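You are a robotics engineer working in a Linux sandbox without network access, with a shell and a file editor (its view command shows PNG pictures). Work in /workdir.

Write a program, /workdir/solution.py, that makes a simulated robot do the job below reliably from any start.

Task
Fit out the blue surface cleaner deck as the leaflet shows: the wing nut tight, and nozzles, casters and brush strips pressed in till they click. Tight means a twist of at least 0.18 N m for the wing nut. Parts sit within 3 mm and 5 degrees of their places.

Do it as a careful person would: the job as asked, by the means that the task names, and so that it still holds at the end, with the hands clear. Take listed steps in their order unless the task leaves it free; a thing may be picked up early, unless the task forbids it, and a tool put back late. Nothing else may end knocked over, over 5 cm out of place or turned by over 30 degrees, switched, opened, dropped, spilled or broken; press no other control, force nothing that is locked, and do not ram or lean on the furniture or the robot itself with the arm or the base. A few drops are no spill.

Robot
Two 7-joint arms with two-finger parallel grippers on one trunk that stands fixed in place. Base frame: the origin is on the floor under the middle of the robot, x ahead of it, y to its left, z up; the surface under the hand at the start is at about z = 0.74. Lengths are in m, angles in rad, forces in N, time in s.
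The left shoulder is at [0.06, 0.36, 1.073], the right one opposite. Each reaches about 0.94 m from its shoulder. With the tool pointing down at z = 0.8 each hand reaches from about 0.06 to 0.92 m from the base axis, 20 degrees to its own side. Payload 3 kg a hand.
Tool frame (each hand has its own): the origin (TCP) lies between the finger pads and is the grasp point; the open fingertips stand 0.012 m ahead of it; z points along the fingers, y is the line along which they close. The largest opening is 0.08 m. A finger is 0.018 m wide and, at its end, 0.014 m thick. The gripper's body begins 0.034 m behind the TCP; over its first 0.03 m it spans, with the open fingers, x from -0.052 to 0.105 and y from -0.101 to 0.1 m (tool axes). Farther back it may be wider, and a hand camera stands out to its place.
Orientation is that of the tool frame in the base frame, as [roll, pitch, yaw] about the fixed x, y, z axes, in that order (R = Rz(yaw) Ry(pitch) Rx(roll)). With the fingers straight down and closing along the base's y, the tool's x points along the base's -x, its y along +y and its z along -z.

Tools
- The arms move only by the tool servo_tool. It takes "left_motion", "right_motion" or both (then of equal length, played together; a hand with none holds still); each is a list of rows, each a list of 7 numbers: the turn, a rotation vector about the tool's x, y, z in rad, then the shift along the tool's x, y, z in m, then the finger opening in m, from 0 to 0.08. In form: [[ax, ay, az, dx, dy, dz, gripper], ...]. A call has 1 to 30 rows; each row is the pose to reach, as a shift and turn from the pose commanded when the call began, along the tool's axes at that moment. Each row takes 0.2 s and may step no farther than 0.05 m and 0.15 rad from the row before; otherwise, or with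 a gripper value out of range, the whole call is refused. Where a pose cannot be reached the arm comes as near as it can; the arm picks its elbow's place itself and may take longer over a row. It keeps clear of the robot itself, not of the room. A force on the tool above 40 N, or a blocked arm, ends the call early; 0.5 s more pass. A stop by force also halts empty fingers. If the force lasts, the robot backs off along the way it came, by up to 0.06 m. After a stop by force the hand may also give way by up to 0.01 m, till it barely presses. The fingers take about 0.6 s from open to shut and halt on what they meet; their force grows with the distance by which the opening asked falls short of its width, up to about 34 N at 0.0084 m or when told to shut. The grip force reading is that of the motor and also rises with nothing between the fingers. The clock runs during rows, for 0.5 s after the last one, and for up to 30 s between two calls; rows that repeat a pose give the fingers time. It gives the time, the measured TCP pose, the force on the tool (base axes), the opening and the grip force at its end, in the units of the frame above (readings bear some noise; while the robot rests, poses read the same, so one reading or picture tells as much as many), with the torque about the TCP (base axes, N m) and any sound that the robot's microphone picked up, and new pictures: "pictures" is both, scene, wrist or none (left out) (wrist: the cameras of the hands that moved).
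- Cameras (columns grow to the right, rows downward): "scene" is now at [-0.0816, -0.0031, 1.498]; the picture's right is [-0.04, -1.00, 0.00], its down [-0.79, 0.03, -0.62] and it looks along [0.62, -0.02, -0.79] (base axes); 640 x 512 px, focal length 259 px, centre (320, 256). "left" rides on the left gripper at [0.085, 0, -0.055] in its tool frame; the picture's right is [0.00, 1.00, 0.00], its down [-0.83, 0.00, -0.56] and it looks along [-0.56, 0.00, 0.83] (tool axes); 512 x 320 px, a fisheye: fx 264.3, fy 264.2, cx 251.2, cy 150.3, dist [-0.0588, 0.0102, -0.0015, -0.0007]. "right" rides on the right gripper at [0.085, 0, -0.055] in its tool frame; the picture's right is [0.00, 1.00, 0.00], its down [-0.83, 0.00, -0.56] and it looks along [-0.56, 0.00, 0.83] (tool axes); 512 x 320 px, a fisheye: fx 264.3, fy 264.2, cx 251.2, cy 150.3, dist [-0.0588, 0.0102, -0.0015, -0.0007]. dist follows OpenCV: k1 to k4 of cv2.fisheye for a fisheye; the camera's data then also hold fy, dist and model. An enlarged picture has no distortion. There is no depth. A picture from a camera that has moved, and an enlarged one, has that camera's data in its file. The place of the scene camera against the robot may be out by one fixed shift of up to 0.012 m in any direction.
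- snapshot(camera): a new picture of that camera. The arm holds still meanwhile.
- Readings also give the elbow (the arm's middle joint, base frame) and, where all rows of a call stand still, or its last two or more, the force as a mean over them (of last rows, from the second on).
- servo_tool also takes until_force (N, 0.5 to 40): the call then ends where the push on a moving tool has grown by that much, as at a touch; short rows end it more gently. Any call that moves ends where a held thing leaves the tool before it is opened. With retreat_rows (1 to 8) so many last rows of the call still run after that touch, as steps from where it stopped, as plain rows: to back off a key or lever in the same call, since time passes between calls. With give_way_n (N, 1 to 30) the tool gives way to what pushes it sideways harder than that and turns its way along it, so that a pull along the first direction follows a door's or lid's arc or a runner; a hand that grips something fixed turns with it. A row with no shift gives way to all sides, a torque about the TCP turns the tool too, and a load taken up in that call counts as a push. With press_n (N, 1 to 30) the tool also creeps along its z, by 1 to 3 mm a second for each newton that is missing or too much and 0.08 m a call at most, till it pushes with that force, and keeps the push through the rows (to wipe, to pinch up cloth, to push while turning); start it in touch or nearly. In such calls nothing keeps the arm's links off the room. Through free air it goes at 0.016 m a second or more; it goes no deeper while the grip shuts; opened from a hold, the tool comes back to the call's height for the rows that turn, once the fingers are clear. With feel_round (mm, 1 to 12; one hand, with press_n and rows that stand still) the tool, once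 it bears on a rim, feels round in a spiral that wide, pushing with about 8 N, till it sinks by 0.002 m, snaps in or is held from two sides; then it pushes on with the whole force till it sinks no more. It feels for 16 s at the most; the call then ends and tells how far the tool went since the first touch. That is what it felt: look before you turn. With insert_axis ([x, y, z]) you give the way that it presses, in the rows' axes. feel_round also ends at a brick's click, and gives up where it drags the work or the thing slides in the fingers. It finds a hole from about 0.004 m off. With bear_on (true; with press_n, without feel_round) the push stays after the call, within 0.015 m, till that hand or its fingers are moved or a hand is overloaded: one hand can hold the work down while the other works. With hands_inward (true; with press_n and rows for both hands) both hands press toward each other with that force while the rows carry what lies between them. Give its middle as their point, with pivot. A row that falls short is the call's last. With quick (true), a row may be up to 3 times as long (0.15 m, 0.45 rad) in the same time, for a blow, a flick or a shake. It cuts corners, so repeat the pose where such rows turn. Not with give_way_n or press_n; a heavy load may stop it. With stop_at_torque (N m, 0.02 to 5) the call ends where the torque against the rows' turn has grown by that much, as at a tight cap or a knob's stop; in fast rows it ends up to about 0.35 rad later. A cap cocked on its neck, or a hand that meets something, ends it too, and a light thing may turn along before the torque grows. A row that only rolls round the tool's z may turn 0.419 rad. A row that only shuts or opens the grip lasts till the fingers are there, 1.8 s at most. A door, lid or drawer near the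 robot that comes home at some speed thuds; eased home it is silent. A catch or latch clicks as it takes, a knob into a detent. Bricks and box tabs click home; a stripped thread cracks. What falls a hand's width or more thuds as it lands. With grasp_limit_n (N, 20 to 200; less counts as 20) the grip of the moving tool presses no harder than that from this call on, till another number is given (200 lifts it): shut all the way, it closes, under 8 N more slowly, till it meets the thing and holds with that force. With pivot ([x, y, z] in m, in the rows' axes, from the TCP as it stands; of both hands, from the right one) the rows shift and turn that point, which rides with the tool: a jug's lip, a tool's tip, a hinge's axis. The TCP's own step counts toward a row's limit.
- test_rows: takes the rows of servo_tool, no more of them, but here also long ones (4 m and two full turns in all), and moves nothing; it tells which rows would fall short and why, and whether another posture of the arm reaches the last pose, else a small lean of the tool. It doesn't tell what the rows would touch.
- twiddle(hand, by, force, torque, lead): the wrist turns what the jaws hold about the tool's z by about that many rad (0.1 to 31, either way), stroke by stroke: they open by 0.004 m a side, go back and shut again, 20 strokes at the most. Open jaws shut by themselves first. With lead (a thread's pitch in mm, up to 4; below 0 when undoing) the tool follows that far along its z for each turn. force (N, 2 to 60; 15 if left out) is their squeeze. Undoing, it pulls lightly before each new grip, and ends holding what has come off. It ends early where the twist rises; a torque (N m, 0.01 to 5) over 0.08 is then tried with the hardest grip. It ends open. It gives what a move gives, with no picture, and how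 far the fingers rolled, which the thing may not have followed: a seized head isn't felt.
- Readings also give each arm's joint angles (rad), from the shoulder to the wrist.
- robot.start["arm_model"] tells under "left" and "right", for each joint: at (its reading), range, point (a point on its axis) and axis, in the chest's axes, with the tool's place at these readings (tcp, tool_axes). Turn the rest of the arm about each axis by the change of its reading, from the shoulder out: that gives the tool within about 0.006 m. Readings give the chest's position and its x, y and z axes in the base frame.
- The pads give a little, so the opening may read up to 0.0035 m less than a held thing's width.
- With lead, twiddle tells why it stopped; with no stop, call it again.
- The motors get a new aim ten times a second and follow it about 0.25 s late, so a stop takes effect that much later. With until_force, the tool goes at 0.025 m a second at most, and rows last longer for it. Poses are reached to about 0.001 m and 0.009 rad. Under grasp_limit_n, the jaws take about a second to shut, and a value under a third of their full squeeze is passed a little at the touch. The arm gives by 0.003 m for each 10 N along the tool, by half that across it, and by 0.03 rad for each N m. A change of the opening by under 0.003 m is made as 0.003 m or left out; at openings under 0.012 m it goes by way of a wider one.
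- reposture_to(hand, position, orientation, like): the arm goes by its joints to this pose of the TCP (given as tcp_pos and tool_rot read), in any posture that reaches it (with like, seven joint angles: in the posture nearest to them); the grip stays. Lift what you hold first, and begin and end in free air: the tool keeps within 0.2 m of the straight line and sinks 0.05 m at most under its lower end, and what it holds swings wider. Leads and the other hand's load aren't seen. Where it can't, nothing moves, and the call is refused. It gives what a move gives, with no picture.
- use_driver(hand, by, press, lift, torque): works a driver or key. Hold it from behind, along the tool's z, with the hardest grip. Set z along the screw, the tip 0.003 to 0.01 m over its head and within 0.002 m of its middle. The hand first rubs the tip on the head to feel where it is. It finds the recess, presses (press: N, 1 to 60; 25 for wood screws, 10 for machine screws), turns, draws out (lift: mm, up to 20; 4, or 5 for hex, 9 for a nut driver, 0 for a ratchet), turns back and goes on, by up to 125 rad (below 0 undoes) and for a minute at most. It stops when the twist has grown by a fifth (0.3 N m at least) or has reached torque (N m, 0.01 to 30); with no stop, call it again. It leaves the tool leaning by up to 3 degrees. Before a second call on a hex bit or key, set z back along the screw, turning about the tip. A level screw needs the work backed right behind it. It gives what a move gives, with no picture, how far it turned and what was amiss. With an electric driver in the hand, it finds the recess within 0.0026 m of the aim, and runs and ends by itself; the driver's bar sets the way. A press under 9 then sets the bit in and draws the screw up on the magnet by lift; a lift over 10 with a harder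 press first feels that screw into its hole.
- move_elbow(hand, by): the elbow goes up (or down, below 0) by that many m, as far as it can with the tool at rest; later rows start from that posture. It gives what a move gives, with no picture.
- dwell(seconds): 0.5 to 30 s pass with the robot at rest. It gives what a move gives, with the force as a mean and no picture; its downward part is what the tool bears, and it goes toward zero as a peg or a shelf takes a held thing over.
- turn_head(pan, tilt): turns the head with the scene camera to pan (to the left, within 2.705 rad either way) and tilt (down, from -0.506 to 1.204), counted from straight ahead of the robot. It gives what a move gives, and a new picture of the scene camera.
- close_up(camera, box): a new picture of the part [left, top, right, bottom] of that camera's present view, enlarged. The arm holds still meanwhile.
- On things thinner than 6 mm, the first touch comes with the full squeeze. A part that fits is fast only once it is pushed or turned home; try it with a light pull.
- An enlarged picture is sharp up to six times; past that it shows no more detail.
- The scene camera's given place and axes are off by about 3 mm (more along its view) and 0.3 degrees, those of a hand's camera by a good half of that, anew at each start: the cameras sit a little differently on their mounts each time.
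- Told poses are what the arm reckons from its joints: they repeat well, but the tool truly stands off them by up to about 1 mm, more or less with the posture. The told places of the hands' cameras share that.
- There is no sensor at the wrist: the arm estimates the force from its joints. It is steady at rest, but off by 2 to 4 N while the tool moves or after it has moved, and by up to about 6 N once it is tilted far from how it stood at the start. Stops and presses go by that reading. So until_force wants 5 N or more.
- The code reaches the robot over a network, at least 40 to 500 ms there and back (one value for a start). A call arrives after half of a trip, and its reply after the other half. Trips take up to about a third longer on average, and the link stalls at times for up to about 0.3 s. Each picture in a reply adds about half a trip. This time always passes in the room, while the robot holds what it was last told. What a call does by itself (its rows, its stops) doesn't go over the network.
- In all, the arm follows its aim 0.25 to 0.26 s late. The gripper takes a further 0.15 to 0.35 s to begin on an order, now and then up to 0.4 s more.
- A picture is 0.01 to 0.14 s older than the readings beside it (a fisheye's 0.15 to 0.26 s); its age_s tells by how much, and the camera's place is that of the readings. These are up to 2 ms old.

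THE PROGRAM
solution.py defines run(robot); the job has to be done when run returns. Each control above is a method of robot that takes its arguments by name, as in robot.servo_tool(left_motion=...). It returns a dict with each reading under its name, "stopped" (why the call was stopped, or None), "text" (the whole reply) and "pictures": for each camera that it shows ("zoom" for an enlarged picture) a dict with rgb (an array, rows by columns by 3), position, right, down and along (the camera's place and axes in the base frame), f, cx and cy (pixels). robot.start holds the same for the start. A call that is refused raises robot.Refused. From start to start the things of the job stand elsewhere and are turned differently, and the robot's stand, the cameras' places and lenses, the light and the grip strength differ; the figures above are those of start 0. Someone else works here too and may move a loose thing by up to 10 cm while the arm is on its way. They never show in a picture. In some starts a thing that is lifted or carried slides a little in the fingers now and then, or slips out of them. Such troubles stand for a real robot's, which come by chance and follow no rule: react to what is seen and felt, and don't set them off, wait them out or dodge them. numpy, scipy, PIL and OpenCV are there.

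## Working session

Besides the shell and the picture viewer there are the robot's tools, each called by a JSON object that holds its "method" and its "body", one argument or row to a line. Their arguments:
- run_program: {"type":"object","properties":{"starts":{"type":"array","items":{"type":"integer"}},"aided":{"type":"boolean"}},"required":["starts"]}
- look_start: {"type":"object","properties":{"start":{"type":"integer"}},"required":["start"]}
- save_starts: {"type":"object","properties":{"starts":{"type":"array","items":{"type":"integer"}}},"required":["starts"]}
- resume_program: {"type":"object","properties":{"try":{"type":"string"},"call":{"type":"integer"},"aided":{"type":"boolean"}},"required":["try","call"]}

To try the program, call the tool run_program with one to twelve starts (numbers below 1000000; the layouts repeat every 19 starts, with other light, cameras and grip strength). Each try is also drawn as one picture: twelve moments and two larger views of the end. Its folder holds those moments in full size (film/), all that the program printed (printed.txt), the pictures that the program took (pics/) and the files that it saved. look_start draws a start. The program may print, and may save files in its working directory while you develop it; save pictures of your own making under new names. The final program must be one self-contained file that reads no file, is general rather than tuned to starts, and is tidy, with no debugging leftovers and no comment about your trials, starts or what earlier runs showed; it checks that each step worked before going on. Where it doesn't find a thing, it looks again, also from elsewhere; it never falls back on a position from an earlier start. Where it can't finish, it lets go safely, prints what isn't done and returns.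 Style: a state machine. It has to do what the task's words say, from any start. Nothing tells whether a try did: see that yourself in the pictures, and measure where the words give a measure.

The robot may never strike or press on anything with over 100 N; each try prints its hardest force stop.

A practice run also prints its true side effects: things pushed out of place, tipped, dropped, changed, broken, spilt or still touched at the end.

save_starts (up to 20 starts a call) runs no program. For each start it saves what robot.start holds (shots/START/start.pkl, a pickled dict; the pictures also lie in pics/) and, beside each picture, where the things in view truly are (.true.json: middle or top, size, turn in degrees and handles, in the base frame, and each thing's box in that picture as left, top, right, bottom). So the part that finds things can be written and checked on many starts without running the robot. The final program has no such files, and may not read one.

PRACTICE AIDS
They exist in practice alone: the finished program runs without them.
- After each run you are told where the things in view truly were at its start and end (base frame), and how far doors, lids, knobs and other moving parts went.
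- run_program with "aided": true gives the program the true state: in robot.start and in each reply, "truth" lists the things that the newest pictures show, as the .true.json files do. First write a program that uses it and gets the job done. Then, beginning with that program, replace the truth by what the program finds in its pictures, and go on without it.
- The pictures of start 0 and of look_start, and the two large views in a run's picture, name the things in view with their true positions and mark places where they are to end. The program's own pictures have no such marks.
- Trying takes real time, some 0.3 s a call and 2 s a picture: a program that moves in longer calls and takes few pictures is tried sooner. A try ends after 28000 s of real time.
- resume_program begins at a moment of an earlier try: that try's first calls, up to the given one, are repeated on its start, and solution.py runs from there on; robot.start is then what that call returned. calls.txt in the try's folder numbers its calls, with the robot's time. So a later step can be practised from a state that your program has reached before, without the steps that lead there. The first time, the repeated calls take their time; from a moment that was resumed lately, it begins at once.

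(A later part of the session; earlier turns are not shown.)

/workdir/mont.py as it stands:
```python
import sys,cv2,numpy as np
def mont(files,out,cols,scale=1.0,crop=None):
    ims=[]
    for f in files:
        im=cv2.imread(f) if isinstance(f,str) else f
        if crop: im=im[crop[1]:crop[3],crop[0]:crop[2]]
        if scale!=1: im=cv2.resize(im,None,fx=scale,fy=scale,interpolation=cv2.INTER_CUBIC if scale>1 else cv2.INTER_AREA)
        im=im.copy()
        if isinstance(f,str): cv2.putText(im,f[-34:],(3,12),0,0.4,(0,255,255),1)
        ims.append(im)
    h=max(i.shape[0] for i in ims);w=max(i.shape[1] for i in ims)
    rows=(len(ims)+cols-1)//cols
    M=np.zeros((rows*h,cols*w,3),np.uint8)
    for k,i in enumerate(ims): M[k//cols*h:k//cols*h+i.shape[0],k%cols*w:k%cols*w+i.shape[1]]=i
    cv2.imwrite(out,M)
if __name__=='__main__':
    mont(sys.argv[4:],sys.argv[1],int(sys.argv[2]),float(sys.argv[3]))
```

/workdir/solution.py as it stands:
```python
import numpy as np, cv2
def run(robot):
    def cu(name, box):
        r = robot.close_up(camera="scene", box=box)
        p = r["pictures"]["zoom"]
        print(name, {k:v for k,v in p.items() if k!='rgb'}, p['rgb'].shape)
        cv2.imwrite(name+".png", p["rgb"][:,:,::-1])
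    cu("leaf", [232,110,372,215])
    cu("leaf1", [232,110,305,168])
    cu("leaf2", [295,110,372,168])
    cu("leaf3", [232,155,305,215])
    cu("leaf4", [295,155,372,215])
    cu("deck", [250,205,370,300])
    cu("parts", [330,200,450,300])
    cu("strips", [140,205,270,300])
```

View /workdir/v/a.png

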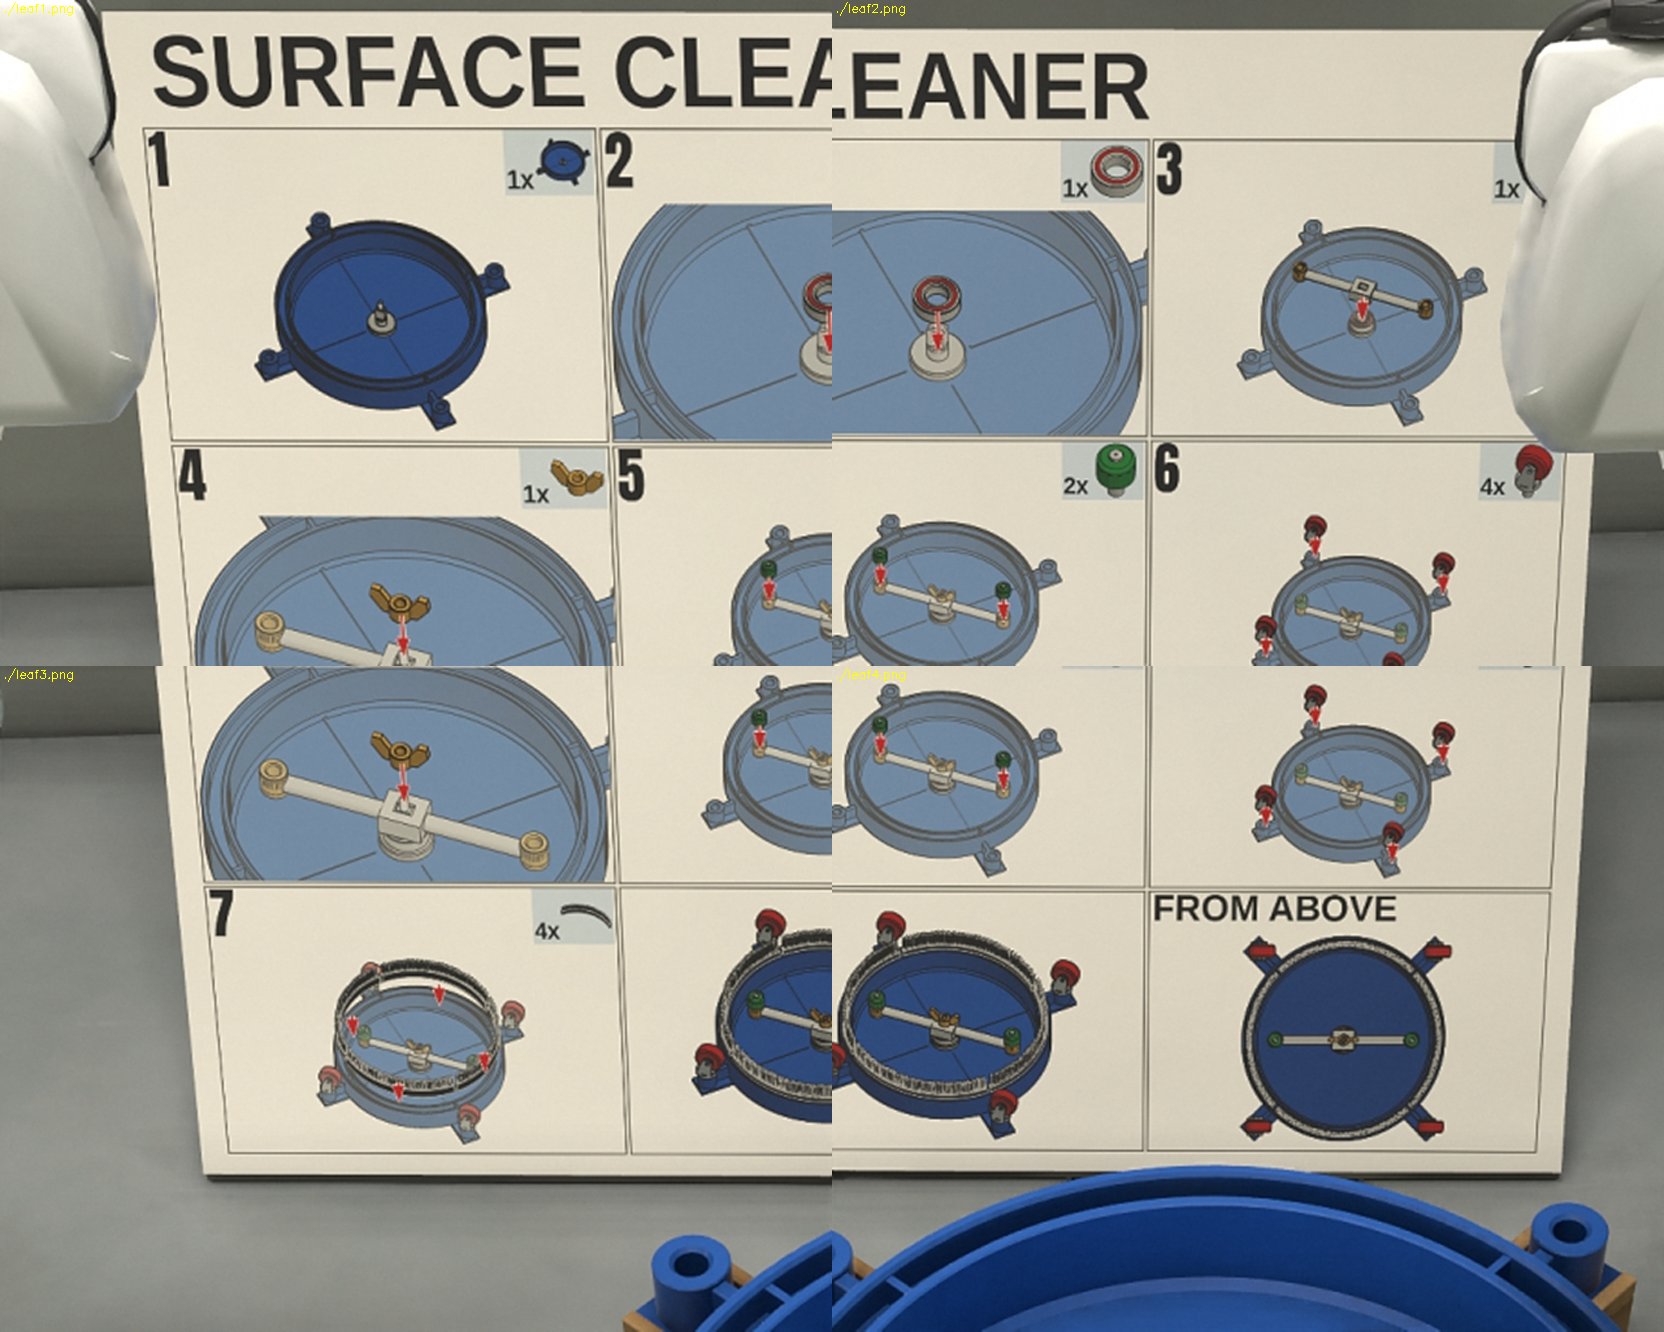

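View /workdir/v/b.png

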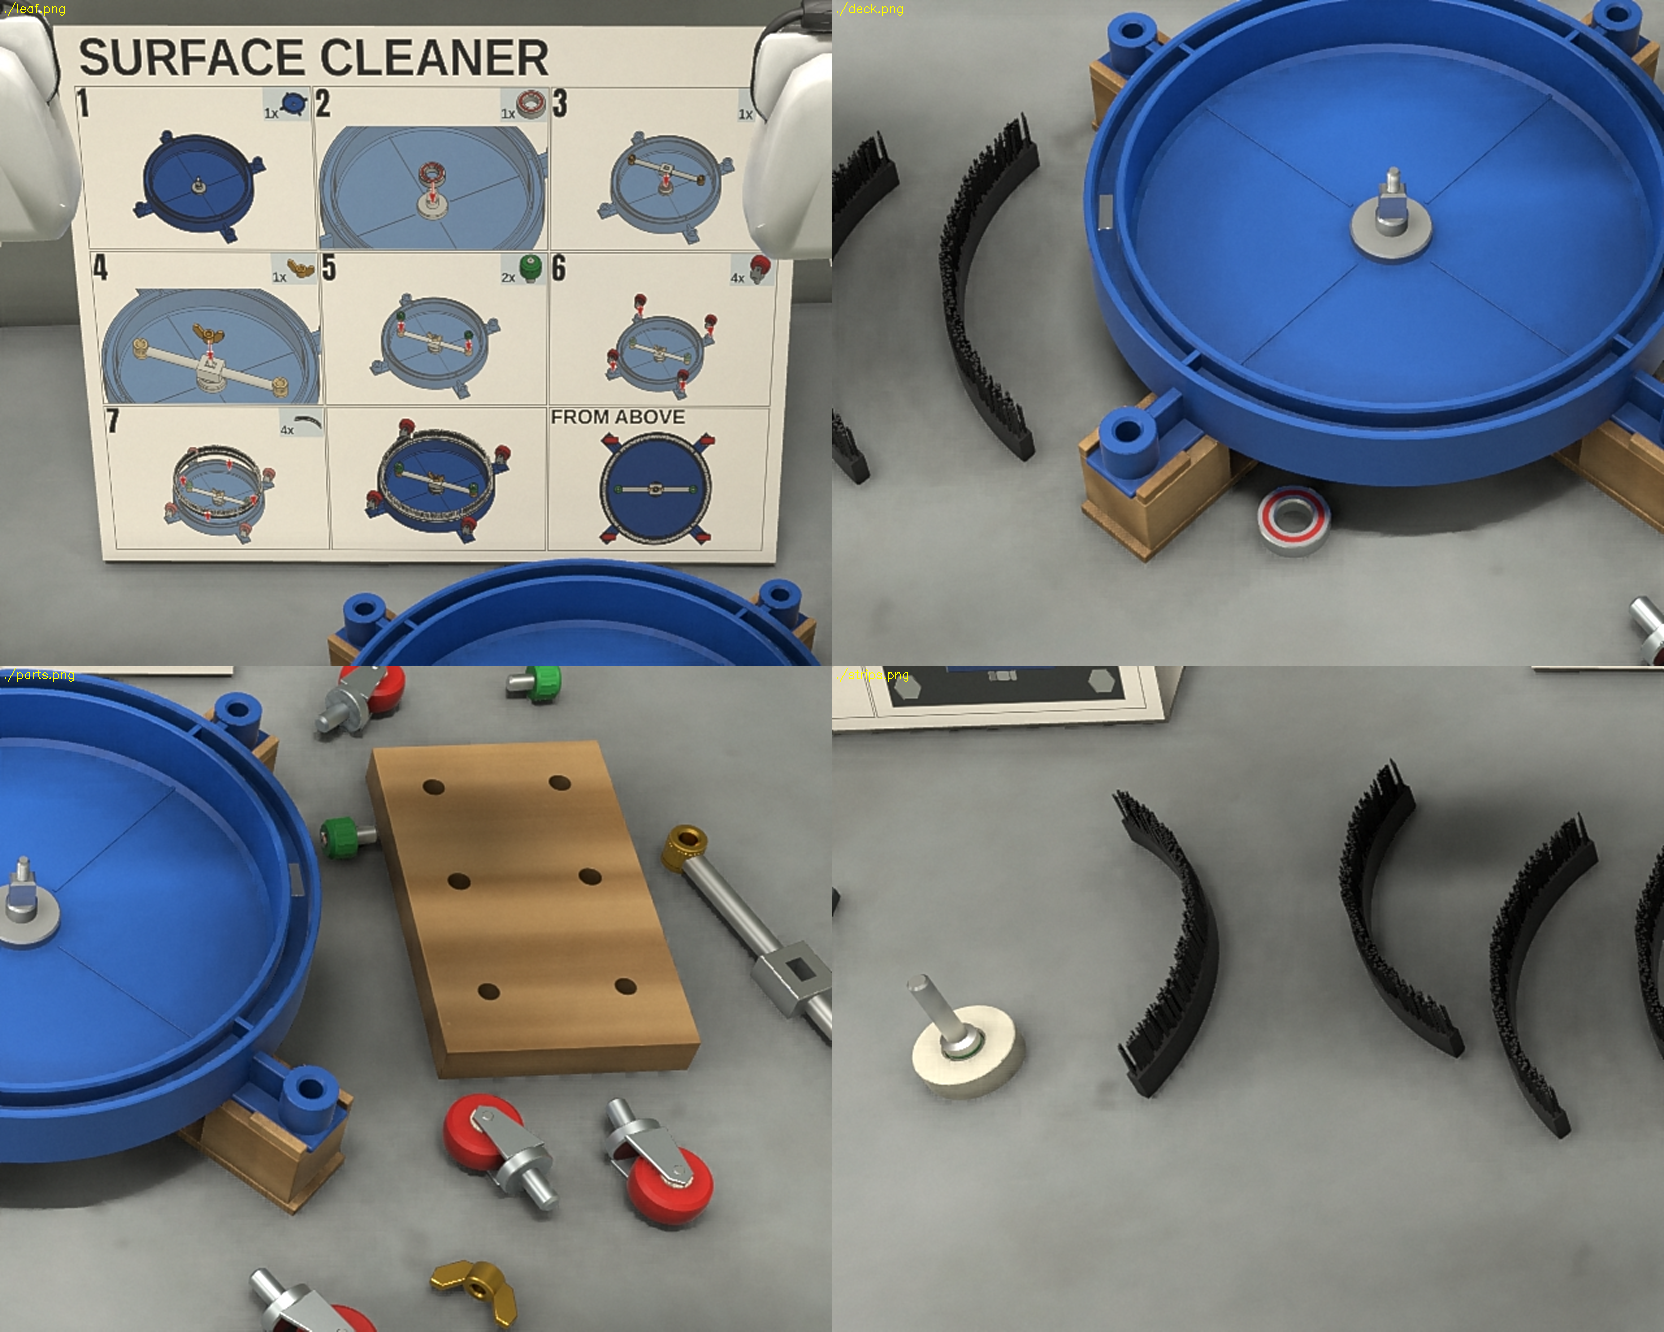

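{"method": "look_start", "body": {
  "start": 12
}}

```text
clock: 0.0
left_tcp_pos: [0.5437, 0.2346, 1.0715]
left_tool_rot: [-3.141, 0.0, 3.142]
left_ft_force: [0.0, 0.0, 0.0]
left_ft_torque: [0.0, 0.0, 0.0]
left_grip_width: 0.08
left_grasp_force: 0.1
left_joint angles: [0.162, -0.141, 0.087, 2.232, 0.014, 1.051, 0.243]
left_elbow: [0.0952, 0.347, 1.397]
right_tcp_pos: [0.5111, -0.2219, 1.0752]
right_tool_rot: [-3.141, 0.0, -3.141]
right_ft_force: [0.0, 0.0, 0.0]
right_ft_torque: [0.0, 0.0, 0.0]
right_grip_width: 0.08
right_grasp_force: 0.0
right_joint angles: [0.19, -0.229, 0.103, 2.314, 0.026, 1.056, 0.276]
right_elbow: [0.0661, -0.3499, 1.3989]
chest position: [0.0, 0.0002, 1.0732]
chest axes: [[1.0, 0.0, 0.0], [0.0, 1.0, 0.0], [0.0, 0.0, 1.0]]
head pan, tilt: [-0.042, 0.932]
pictures: runs/003_start12/pics/000_scene.png, runs/003_start12/pics/000_right.png, runs/003_start12/pics/000_left.png
```

```bash
cd /workdir; python3 mont.py v/a.png 1 2.4 runs/003_start12/pics/000_scene.png; ls runs/003_start12/pics/; cat runs/003_start12/pics/*.true.json | head -c 1500; python3 -c "
import cv2;print(cv2.imread('runs/002_start12/film.png').shape, cv2.imread('runs/002_start12/film/00_0s.png').shape)"
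```

```text
000_left.json
000_left.png
000_right.json
000_right.png
000_scene.json
000_scene.png
(1000, 1280, 3) (400, 640, 3)cat: 'runs/003_start12/pics/*.true.json': No such file or directory
```

View /workdir/runs/002_start12/film.png

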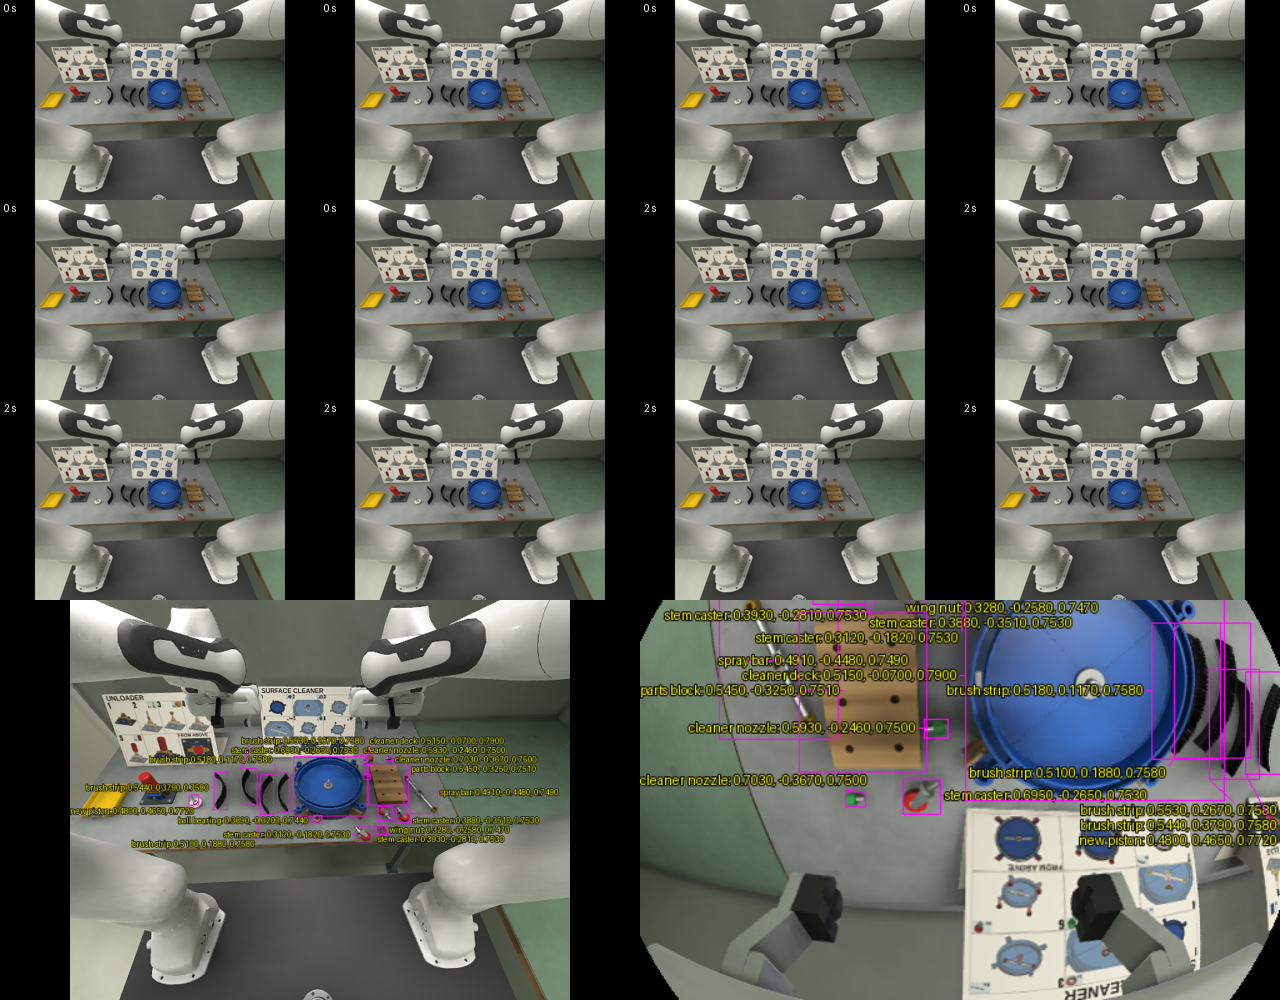

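```bash
mkdir -p /workdir/dev; cd /workdir; cat > dev/base0.py <<'E'
import numpy as np, cv2, pickle, time
from scipy.spatial.transform import Rotation as Rot
def T(R=None,p=(0,0,0)):
    M=np.eye(4)
    if R is not None: M[:3,:3]=R
    M[:3,3]=p
    return M
def Rz(a): return Rot.from_rotvec([0,0,a]).as_matrix()
def Ry(a): return Rot.from_rotvec([0,a,0]).as_matrix()
def Rx(a): return Rot.from_rotvec([a,0,0]).as_matrix()
DOWN=np.diag([-1.,1,-1])
CAMP=np.array([0.085,0,-0.055]); CAMA=np.array([-0.564,0,0.826])
D=np.radians
class B:
    def __init__(s,robot):
        s.r=robot; s.last=robot.start; s.log=[]; s.grip={h:min(0.08,robot.start[h+'_grip_width']) for h in('left','right')}
    def call(s,name,**k):
        t=time.time(); r=getattr(s.r,name)(**k)
        if 'left_tcp_pos' in r: s.last=r
        if r.get('stopped'): print('STOP',name,r['stopped'])
        return r
    def pose(s,h):
        return T(Rot.from_euler('xyz',s.last[h+'_tool_rot']).as_matrix(),s.last[h+'_tcp_pos'])
    def rows(s,h,G,g,step=0.045,rstep=0.14):
        P=s.pose(h); d=np.linalg.inv(P)@G; rv=Rot.from_matrix(d[:3,:3]).as_rotvec()
        n=int(max(1,np.ceil(np.linalg.norm(d[:3,3])/step),np.ceil(np.linalg.norm(rv)/rstep)))
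        return [[*map(float,rv*k/n),*map(float,d[:3,3]*k/n),float(g)] for k in range(1,n+1)]
    def move(s,h,G,g=None,step=0.045,rstep=0.14,hold=1,**k):
        if g is not None: s.grip[h]=g
        while True:
            rows=s.rows(h,G,s.grip[h],step,rstep)
            rows+=[rows[-1]]*hold
            r=s.call('servo_tool',**{h+'_motion':rows[:30]},**k)
            if len(rows)<=30 or r['stopped']: break
        e=np.linalg.inv(s.pose(h))@G
        if np.linalg.norm(e[:3,3])>0.003: print('short',h,np.round(e[:3,3],4),r['text'].split('\n')[-1][:200])
        return r
    def aim(s,p,dist,yaw=0,tilt=0):
        """tool pose whose camera looks at p; tilt = camera axis from vertical (0 straight down)"""
        R=Rz(yaw)@Ry(D(34.3)-tilt)@DOWN
        return T(R,np.array(p)-R@CAMA*dist-R@CAMP)
    def keep(s,name,r,key):
        p=dict(r['pictures'][key]); p['tool']={h:s.pose(h) for h in('left','right')}; p['truth']=r.get('truth'); p['grip']={h:s.last[h+'_grip_width'] for h in('left','right')}
        pickle.dump(p,open(name+'.pkl','wb')); cv2.imwrite(name+'.png',p['rgb'][:,:,::-1]); return p
    def zoom(s,h,name,half=60,c=(251,150)):
        hh=half*320/512
        return s.keep(name,s.call('close_up',camera=h,box=[int(c[0]-half),int(c[1]-hh),int(c[0]+half),int(c[1]+hh)]),'zoom')
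    def snap(s,h,name): return s.keep(name,s.call('snapshot',camera=h),h)
E
cat dev/base0.py > solution.py; cat >> solution.py <<'E'
def run(robot):
    b=B(robot); t0=time.time()
    h='right'
    dk=np.array([0.515,-0.07,0.80])
    b.move('left',T(DOWN,[0.45,0.45,1.1]))
    b.move(h,b.aim(dk,0.36,0,D(5))); p=b.zoom(h,'deck_top',200); print({k:v for k,v in p.items() if k not in('rgb','truth','tool')},p['rgb'].shape)
    b.snap(h,'deck_top_f')
    b.move(h,b.aim(dk,0.20,0,D(5))); b.zoom(h,'spin_top',45)
    b.move(h,b.aim(dk,0.20,0,D(55))); b.zoom(h,'spin_side',45)
    b.move(h,b.aim(dk,0.3,0,D(34)))
    for name,p,d in [('cast',[0.388,-0.351,0.753],0.19),('nut',[0.328,-0.258,0.747],0.19),('noz',[0.703,-0.367,0.75],0.19),('bar',[0.491,-0.448,0.749],0.22)]:
        b.move(h,b.aim(p,d+0.05,0,D(20)))
        b.move(h,b.aim(p,d,0,D(0))); b.zoom(h,name+'_top',{'cast':80,'bar':200}.get(name,45))
        b.move(h,b.aim(p,d,0,D(50))); b.zoom(h,name+'_side',{'cast':80,'bar':200}.get(name,45))
        b.move(h,b.aim(p,d+0.08,0,D(20)))
    print(time.time()-t0, b.last['clock'])
    print(b.last['text'])
E
```

```text
(no output)
```

{"method": "run_program", "body": {
  "starts": [12]
}}

```text
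start 12: the program ran to its end; ended at 46 s after 33 calls; force stops 0; side effects: none; picture: runs/004_start12/film.png
truly, at the start (base frame, m): ball bearing middle [0.389, -0.02, 0.744], turned 101.0 degrees; spray bar middle [0.491, -0.448, 0.749], turned 20.0 degrees; wing nut middle [0.328, -0.258, 0.747], turned -130.0 degrees; cleaner nozzle middle [0.593, -0.246, 0.75], turned -83.0 degrees; cleaner nozzle middle [0.703, -0.367, 0.75], turned 93.0 degrees; stem caster middle [0.393, -0.281, 0.753], turned 112.0 degrees; stem caster middle [0.388, -0.351, 0.753], turned -78.0 degrees; stem caster middle [0.695, -0.265, 0.753], turned 38.0 degrees; stem caster middle [0.312, -0.182, 0.753], turned -57.0 degrees; brush strip middle [0.518, 0.117, 0.758], turned 1.0 degrees; brush strip middle [0.51, 0.188, 0.758], turned 0.0 degrees; brush strip middle [0.553, 0.267, 0.758], turned 16.0 degrees; brush strip middle [0.544, 0.379, 0.758], turned -166.0 degrees; cleaner deck middle [0.515, -0.07, 0.79], turned -90.0 degrees; parts block middle [0.545, -0.325, 0.751], turned -90.0 degrees; new piston middle [0.48, 0.465, 0.772], turned -90.0 degrees
truly, at the end (base frame, m): ball bearing middle [0.389, -0.02, 0.744], turned 101.0 degrees; spray bar middle [0.491, -0.448, 0.749], turned 20.0 degrees; wing nut middle [0.328, -0.258, 0.747], turned -130.0 degrees; cleaner nozzle middle [0.593, -0.246, 0.75], turned -83.0 degrees; cleaner nozzle middle [0.703, -0.367, 0.75], turned 93.0 degrees; stem caster middle [0.393, -0.281, 0.753], turned 112.0 degrees; stem caster middle [0.388, -0.351, 0.753], turned -78.0 degrees; stem caster middle [0.695, -0.265, 0.753], turned 38.0 degrees; stem caster middle [0.312, -0.182, 0.753], turned -57.0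 degrees; brush strip middle [0.518, 0.117, 0.758], turned 1.0 degrees; brush strip middle [0.51, 0.188, 0.758], turned 0.0 degrees; brush strip middle [0.553, 0.267, 0.758], turned 16.0 degrees; brush strip middle [0.544, 0.379, 0.758], turned -166.0 degrees; parts block middle [0.545, -0.325, 0.751], turned -90.0 degrees; new piston middle [0.48, 0.465, 0.772], turned -90.0 degrees; pressure knob middle [0.54, 0.63, 0.825], turned -90.0 degrees
{'position': array([ 0.484 , -0.0695,  1.1583]), 'right': array([-0.0025,  1.    ,  0.0032]), 'down': array([0.9965, 0.0022, 0.0844]), 'along': array([ 0.0844,  0.0034, -0.9965]), 'f': 222.9, 'cx': 256.2, 'cy': 256.3, 'age_s': 0.166, 'grip': {'left': 0.08, 'right': 0.08}} (512, 512, 3)
short right [-0.0453  0.0005 -0.0758] head pan, tilt: [-0.042, 0.932]
short right [ 0.012   0.0921 -0.0545] head pan, tilt: [-0.042, 0.932]
short right [ 0.024  -0.0004  0.    ] head pan, tilt: [-0.042, 0.932]
short right [-0.0046 -0.0001  0.0009] head pan, tilt: [-0.042, 0.932]
24.839826345443726 45.6
clock: 45.6
left_tcp_pos: [0.45, 0.4499, 1.1002]
left_tool_rot: [-3.141, 0.0, 3.142]
left_ft_force: [-0.7, 0.2, 0.2]
left_ft_torque: [0.03, 0.06, 0.05]
left_grip_width: 0.08
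left_grasp_force: 0.0
left_joint angles: [-0.03, -0.483, -0.176, 2.475, -0.089, 1.145, -0.15]
left_elbow: [-0.016, 0.372, 1.39]
right_tcp_pos: [0.4568, -0.448, 0.9568]
right_tool_rot: [3.14, -0.249, 3.138]
right_ft_force: [-0.5, -1.3, -0.9]
right_ft_torque: [0.07, 0.18, -0.15]
right_grip_width: 0.08
right_grasp_force: 0.2
right_joint angles: [1.553, 0.574, -1.778, 2.461, 0.532, 1.145, -0.635]
right_elbow: [0.143, -0.2041, 1.348]
right joints allow a turn about the tool's z of: [3.142, -3.316]
chest position: [-0.0, 0.0002, 1.0731]
chest axes: [[1.0, 0.0, 0.0], [0.0, 1.0, 0.0], [0.0, 0.0, 1.0]]
head pan, tilt: [-0.042, 0.932]
```

```bash
cd /workdir; R=$(ls -d runs/* | tail -1); cd $R; python3 ../../mont.py ../../v/a.png 3 1.1 deck_top_f.png deck_top.png spin_top.png spin_side.png cast_top.png cast_side.png nut_top.png nut_side.png noz_top.png noz_side.png bar_top.png bar_side.png
```

```text
(no output)
```

View /workdir/v/a.png

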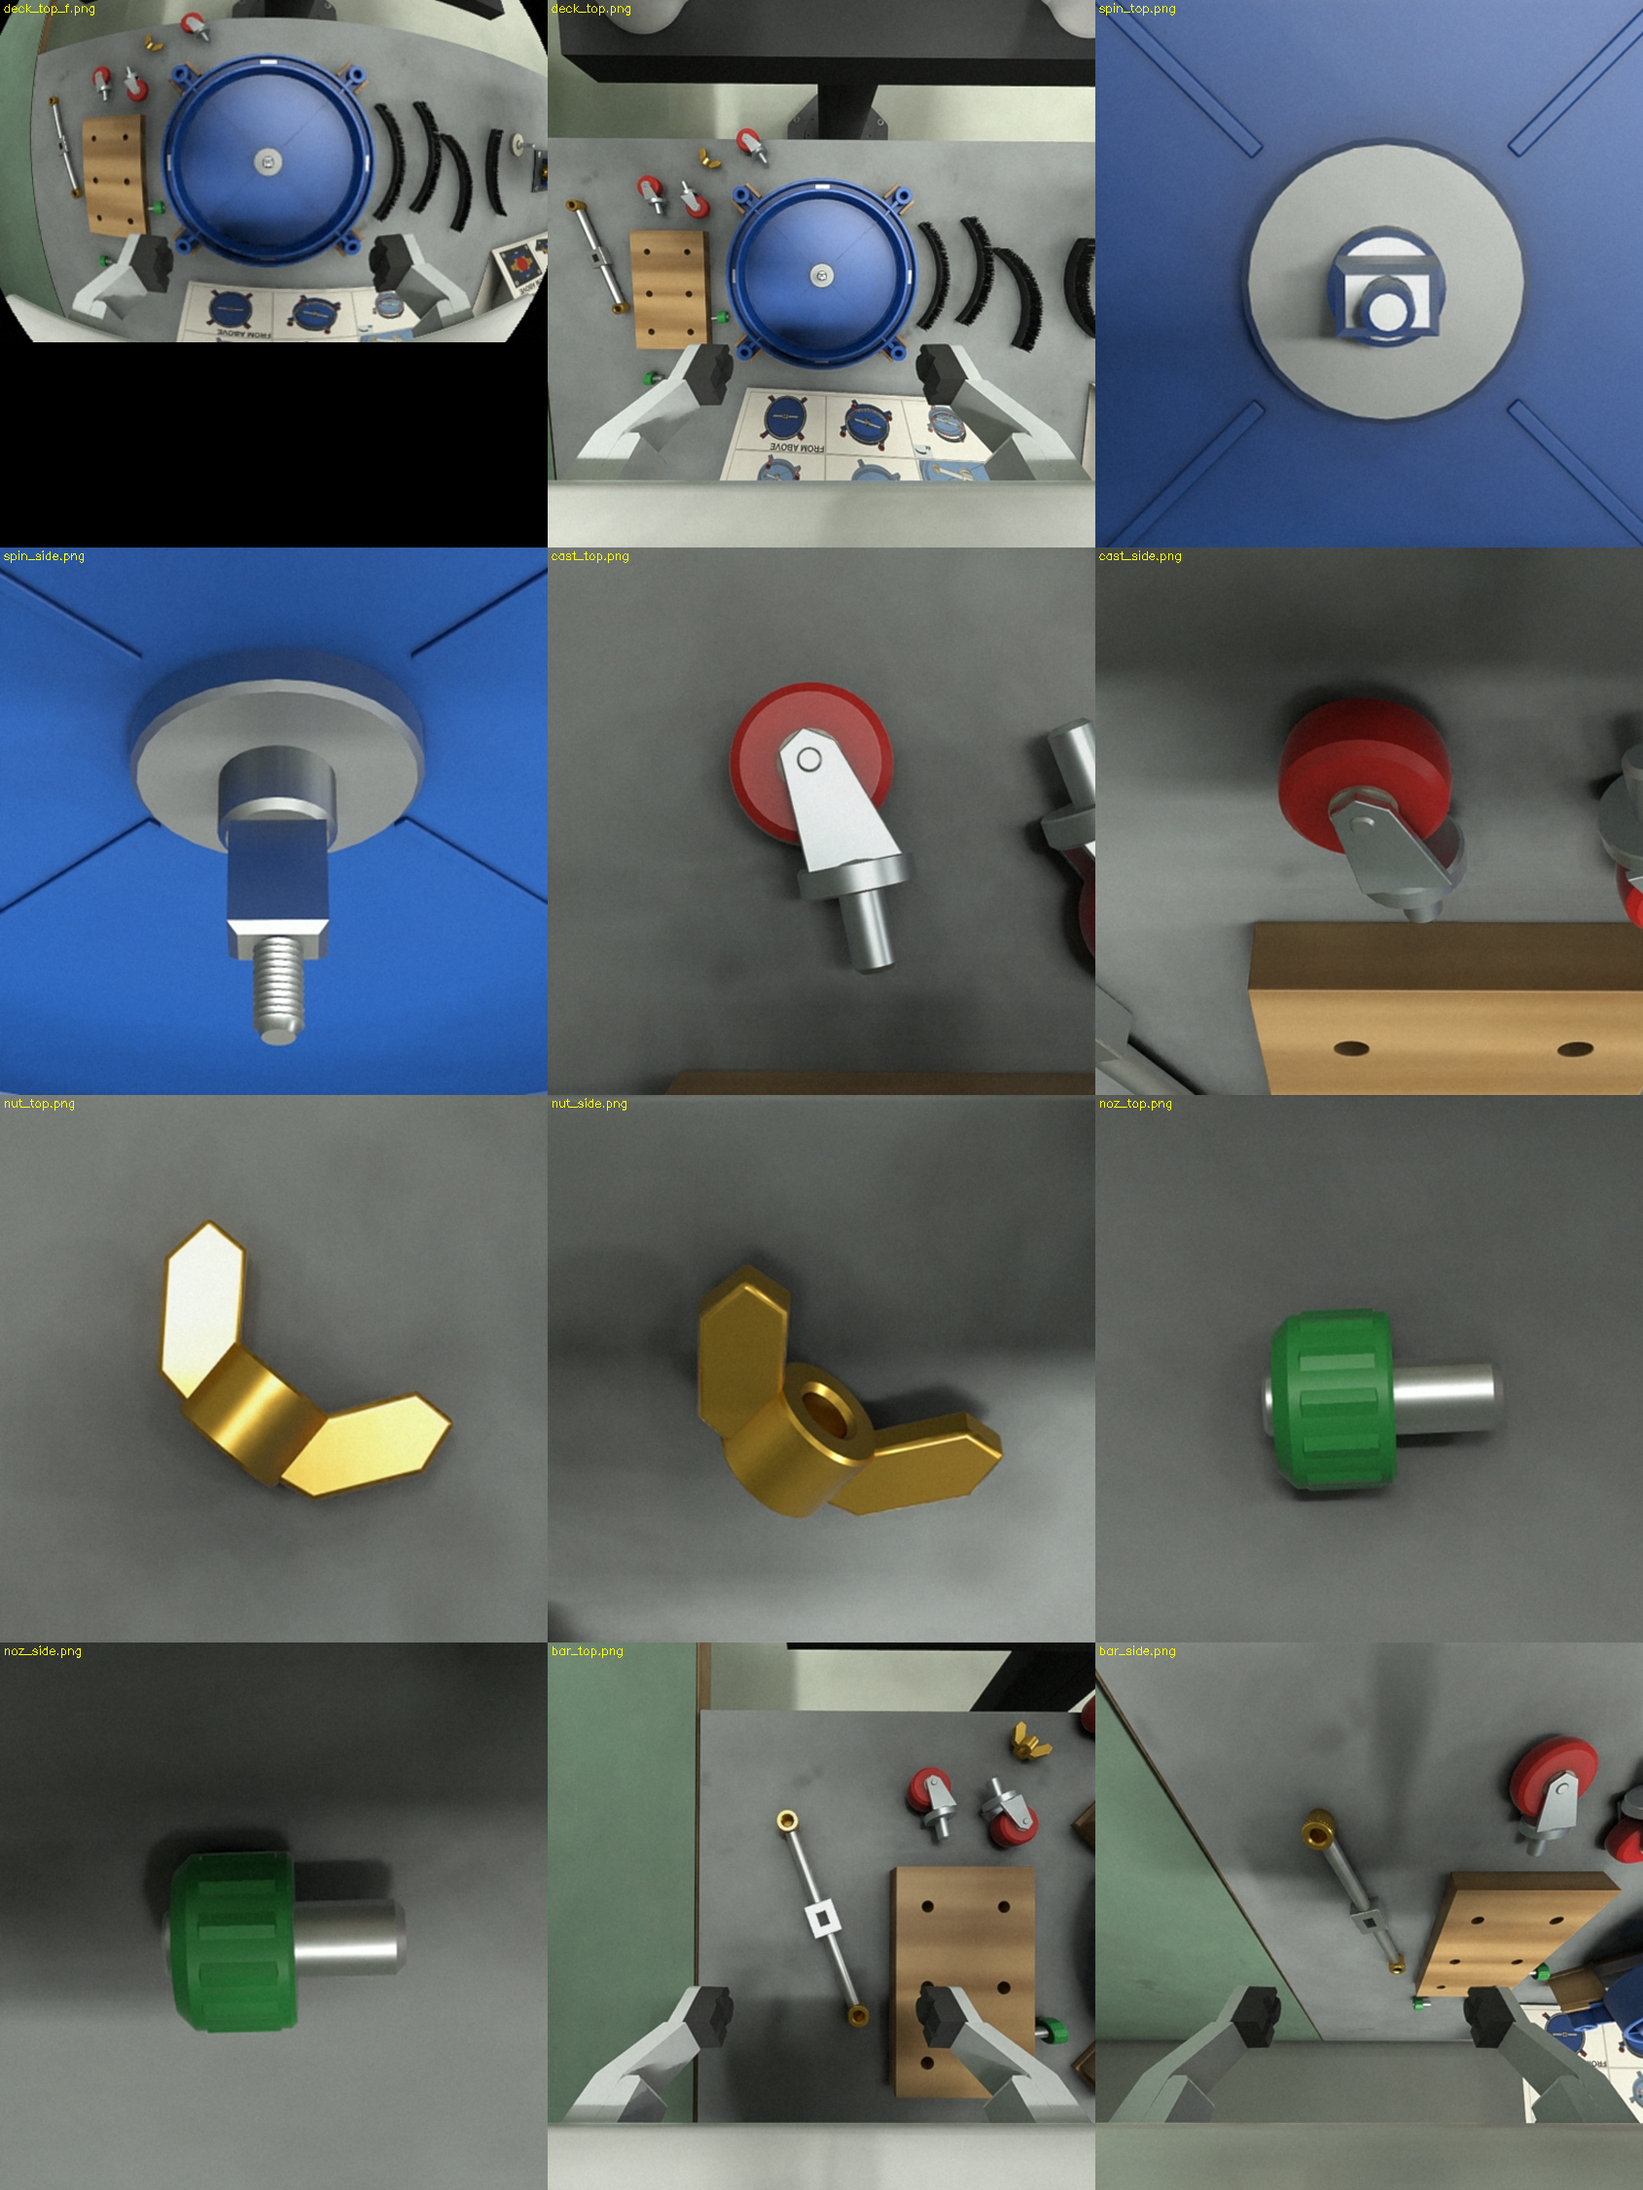

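```bash
cd /workdir; cat dev/base0.py > solution.py; cat >> solution.py <<'E'
def run(robot):
    b=B(robot); t0=time.time()
    h='right'
    p=np.array([0.5,0.2,1.05])
    b.move('left',T(DOWN,p))
    b.move(h,b.aim(p+[0,0,0.05],0.5,D(90),D(90))); b.zoom(h,'hand_y',80)
    b.move('left',T(Rz(D(-90))@DOWN,p)); b.zoom(h,'hand_x1',80)
    b.move('left',T(Rz(D(90))@DOWN,p),g=0.02); b.zoom(h,'hand_x2',80)
    b.move(h,b.aim(p+[0,0,0.01],0.3,D(90),D(90))); b.zoom(h,'fing_x',40)
    b.move('left',T(DOWN,p)); b.zoom(h,'fing_y',40)
    b.move('left',T(Rz(D(-90))@Ry(D(-90))@DOWN,p+[0,0.05,0]),g=0.04); b.move(h,b.aim(p+[0,0.05,0],0.4,D(90),D(90))); b.zoom(h,'hand_z',100)
    b.move('left',T(DOWN,[0.45,0.45,1.1]))
    dk=np.array([0.515,-0.07,0.78])
    b.move(h,b.aim(dk+[0,0,0.1],0.4,D(90),D(60)))
    b.move(h,b.aim(dk,0.45,D(90),D(80))); b.zoom(h,'deck_side',100); b.zoom(h,'deck_side2',50);b.zoom(h,'deck_side3',40,(251+55,150))
    print(time.time()-t0, b.last['clock'])
E
```

```text
(no output)
```

{"method": "run_program", "body": {
  "starts": [17]
}}

```text
start 17: the program ran to its end; ended at 40 s after 20 calls; force stops 0; side effects: none; picture: runs/005_start17/film.png
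truly, at the start (base frame, m): ball bearing middle [0.505, -0.174, 0.744], turned -45.0 degrees; spray bar middle [0.59, -0.475, 0.749], turned 140.0 degrees; wing nut middle [0.371, -0.302, 0.747], turned 88.0 degrees; cleaner nozzle middle [0.365, -0.388, 0.75], turned -91.0 degrees; cleaner nozzle middle [0.447, -0.241, 0.75], turned 142.0 degrees; stem caster middle [0.333, -0.048, 0.753], turned -106.0 degrees; stem caster middle [0.694, -0.163, 0.753], turned -3.0 degrees; stem caster middle [0.337, -0.142, 0.753], turned 162.0 degrees; stem caster middle [0.747, -0.343, 0.753], turned 129.0 degrees; brush strip middle [0.527, 0.13, 0.758], turned -8.0 degrees; brush strip middle [0.55, 0.382, 0.758], turned 169.0 degrees; brush strip middle [0.387, 0.203, 0.758], turned -93.0 degrees; brush strip middle [0.63, 0.229, 0.758], turned 173.0 degrees; parts block middle [0.545, -0.325, 0.751], turned -90.0 degrees; cleaner deck middle [0.515, -0.07, 0.79], turned -90.0 degrees; leaflet middle [0.852, 0.029, 0.873], turned -88.0 degrees
truly, at the end (base frame, m): ball bearing middle [0.505, -0.174, 0.744], turned -45.0 degrees; spray bar middle [0.59, -0.475, 0.749], turned 140.0 degrees; wing nut middle [0.371, -0.302, 0.747], turned 88.0 degrees; cleaner nozzle middle [0.365, -0.388, 0.75], turned -91.0 degrees; cleaner nozzle middle [0.447, -0.241, 0.75], turned 142.0 degrees; stem caster middle [0.333, -0.048, 0.753], turned -106.0 degrees; stem caster middle [0.694, -0.163, 0.753], turned -3.0 degrees; stem caster middle [0.337, -0.142, 0.753], turned 162.0 degrees; stem caster middle [0.747, -0.343, 0.753], turned 129.0 degrees; brush strip middle [0.527, 0.13, 0.758], turned -8.0 degrees; brush strip middle [0.55, 0.382, 0.758], turned 169.0 degrees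; brush strip middle [0.387, 0.203, 0.758], turned -93.0 degrees; brush strip middle [0.63, 0.229, 0.758], turned 173.0 degrees; parts block middle [0.545, -0.325, 0.751], turned -90.0 degrees; new piston middle [0.48, 0.465, 0.772], turned -90.0 degrees; pressure knob middle [0.54, 0.63, 0.825], turned -90.0 degrees
20.68669295310974 37.7
```

```bash
cd /workdir; R=$(ls -d runs/* | tail -1); cd $R; python3 ../../mont.py ../../v/a.png 3 1 hand_y.png hand_x1.png hand_x2.png fing_x.png fing_y.png hand_z.png deck_side.png deck_side2.png deck_side3.png
```

```text
(no output)
```

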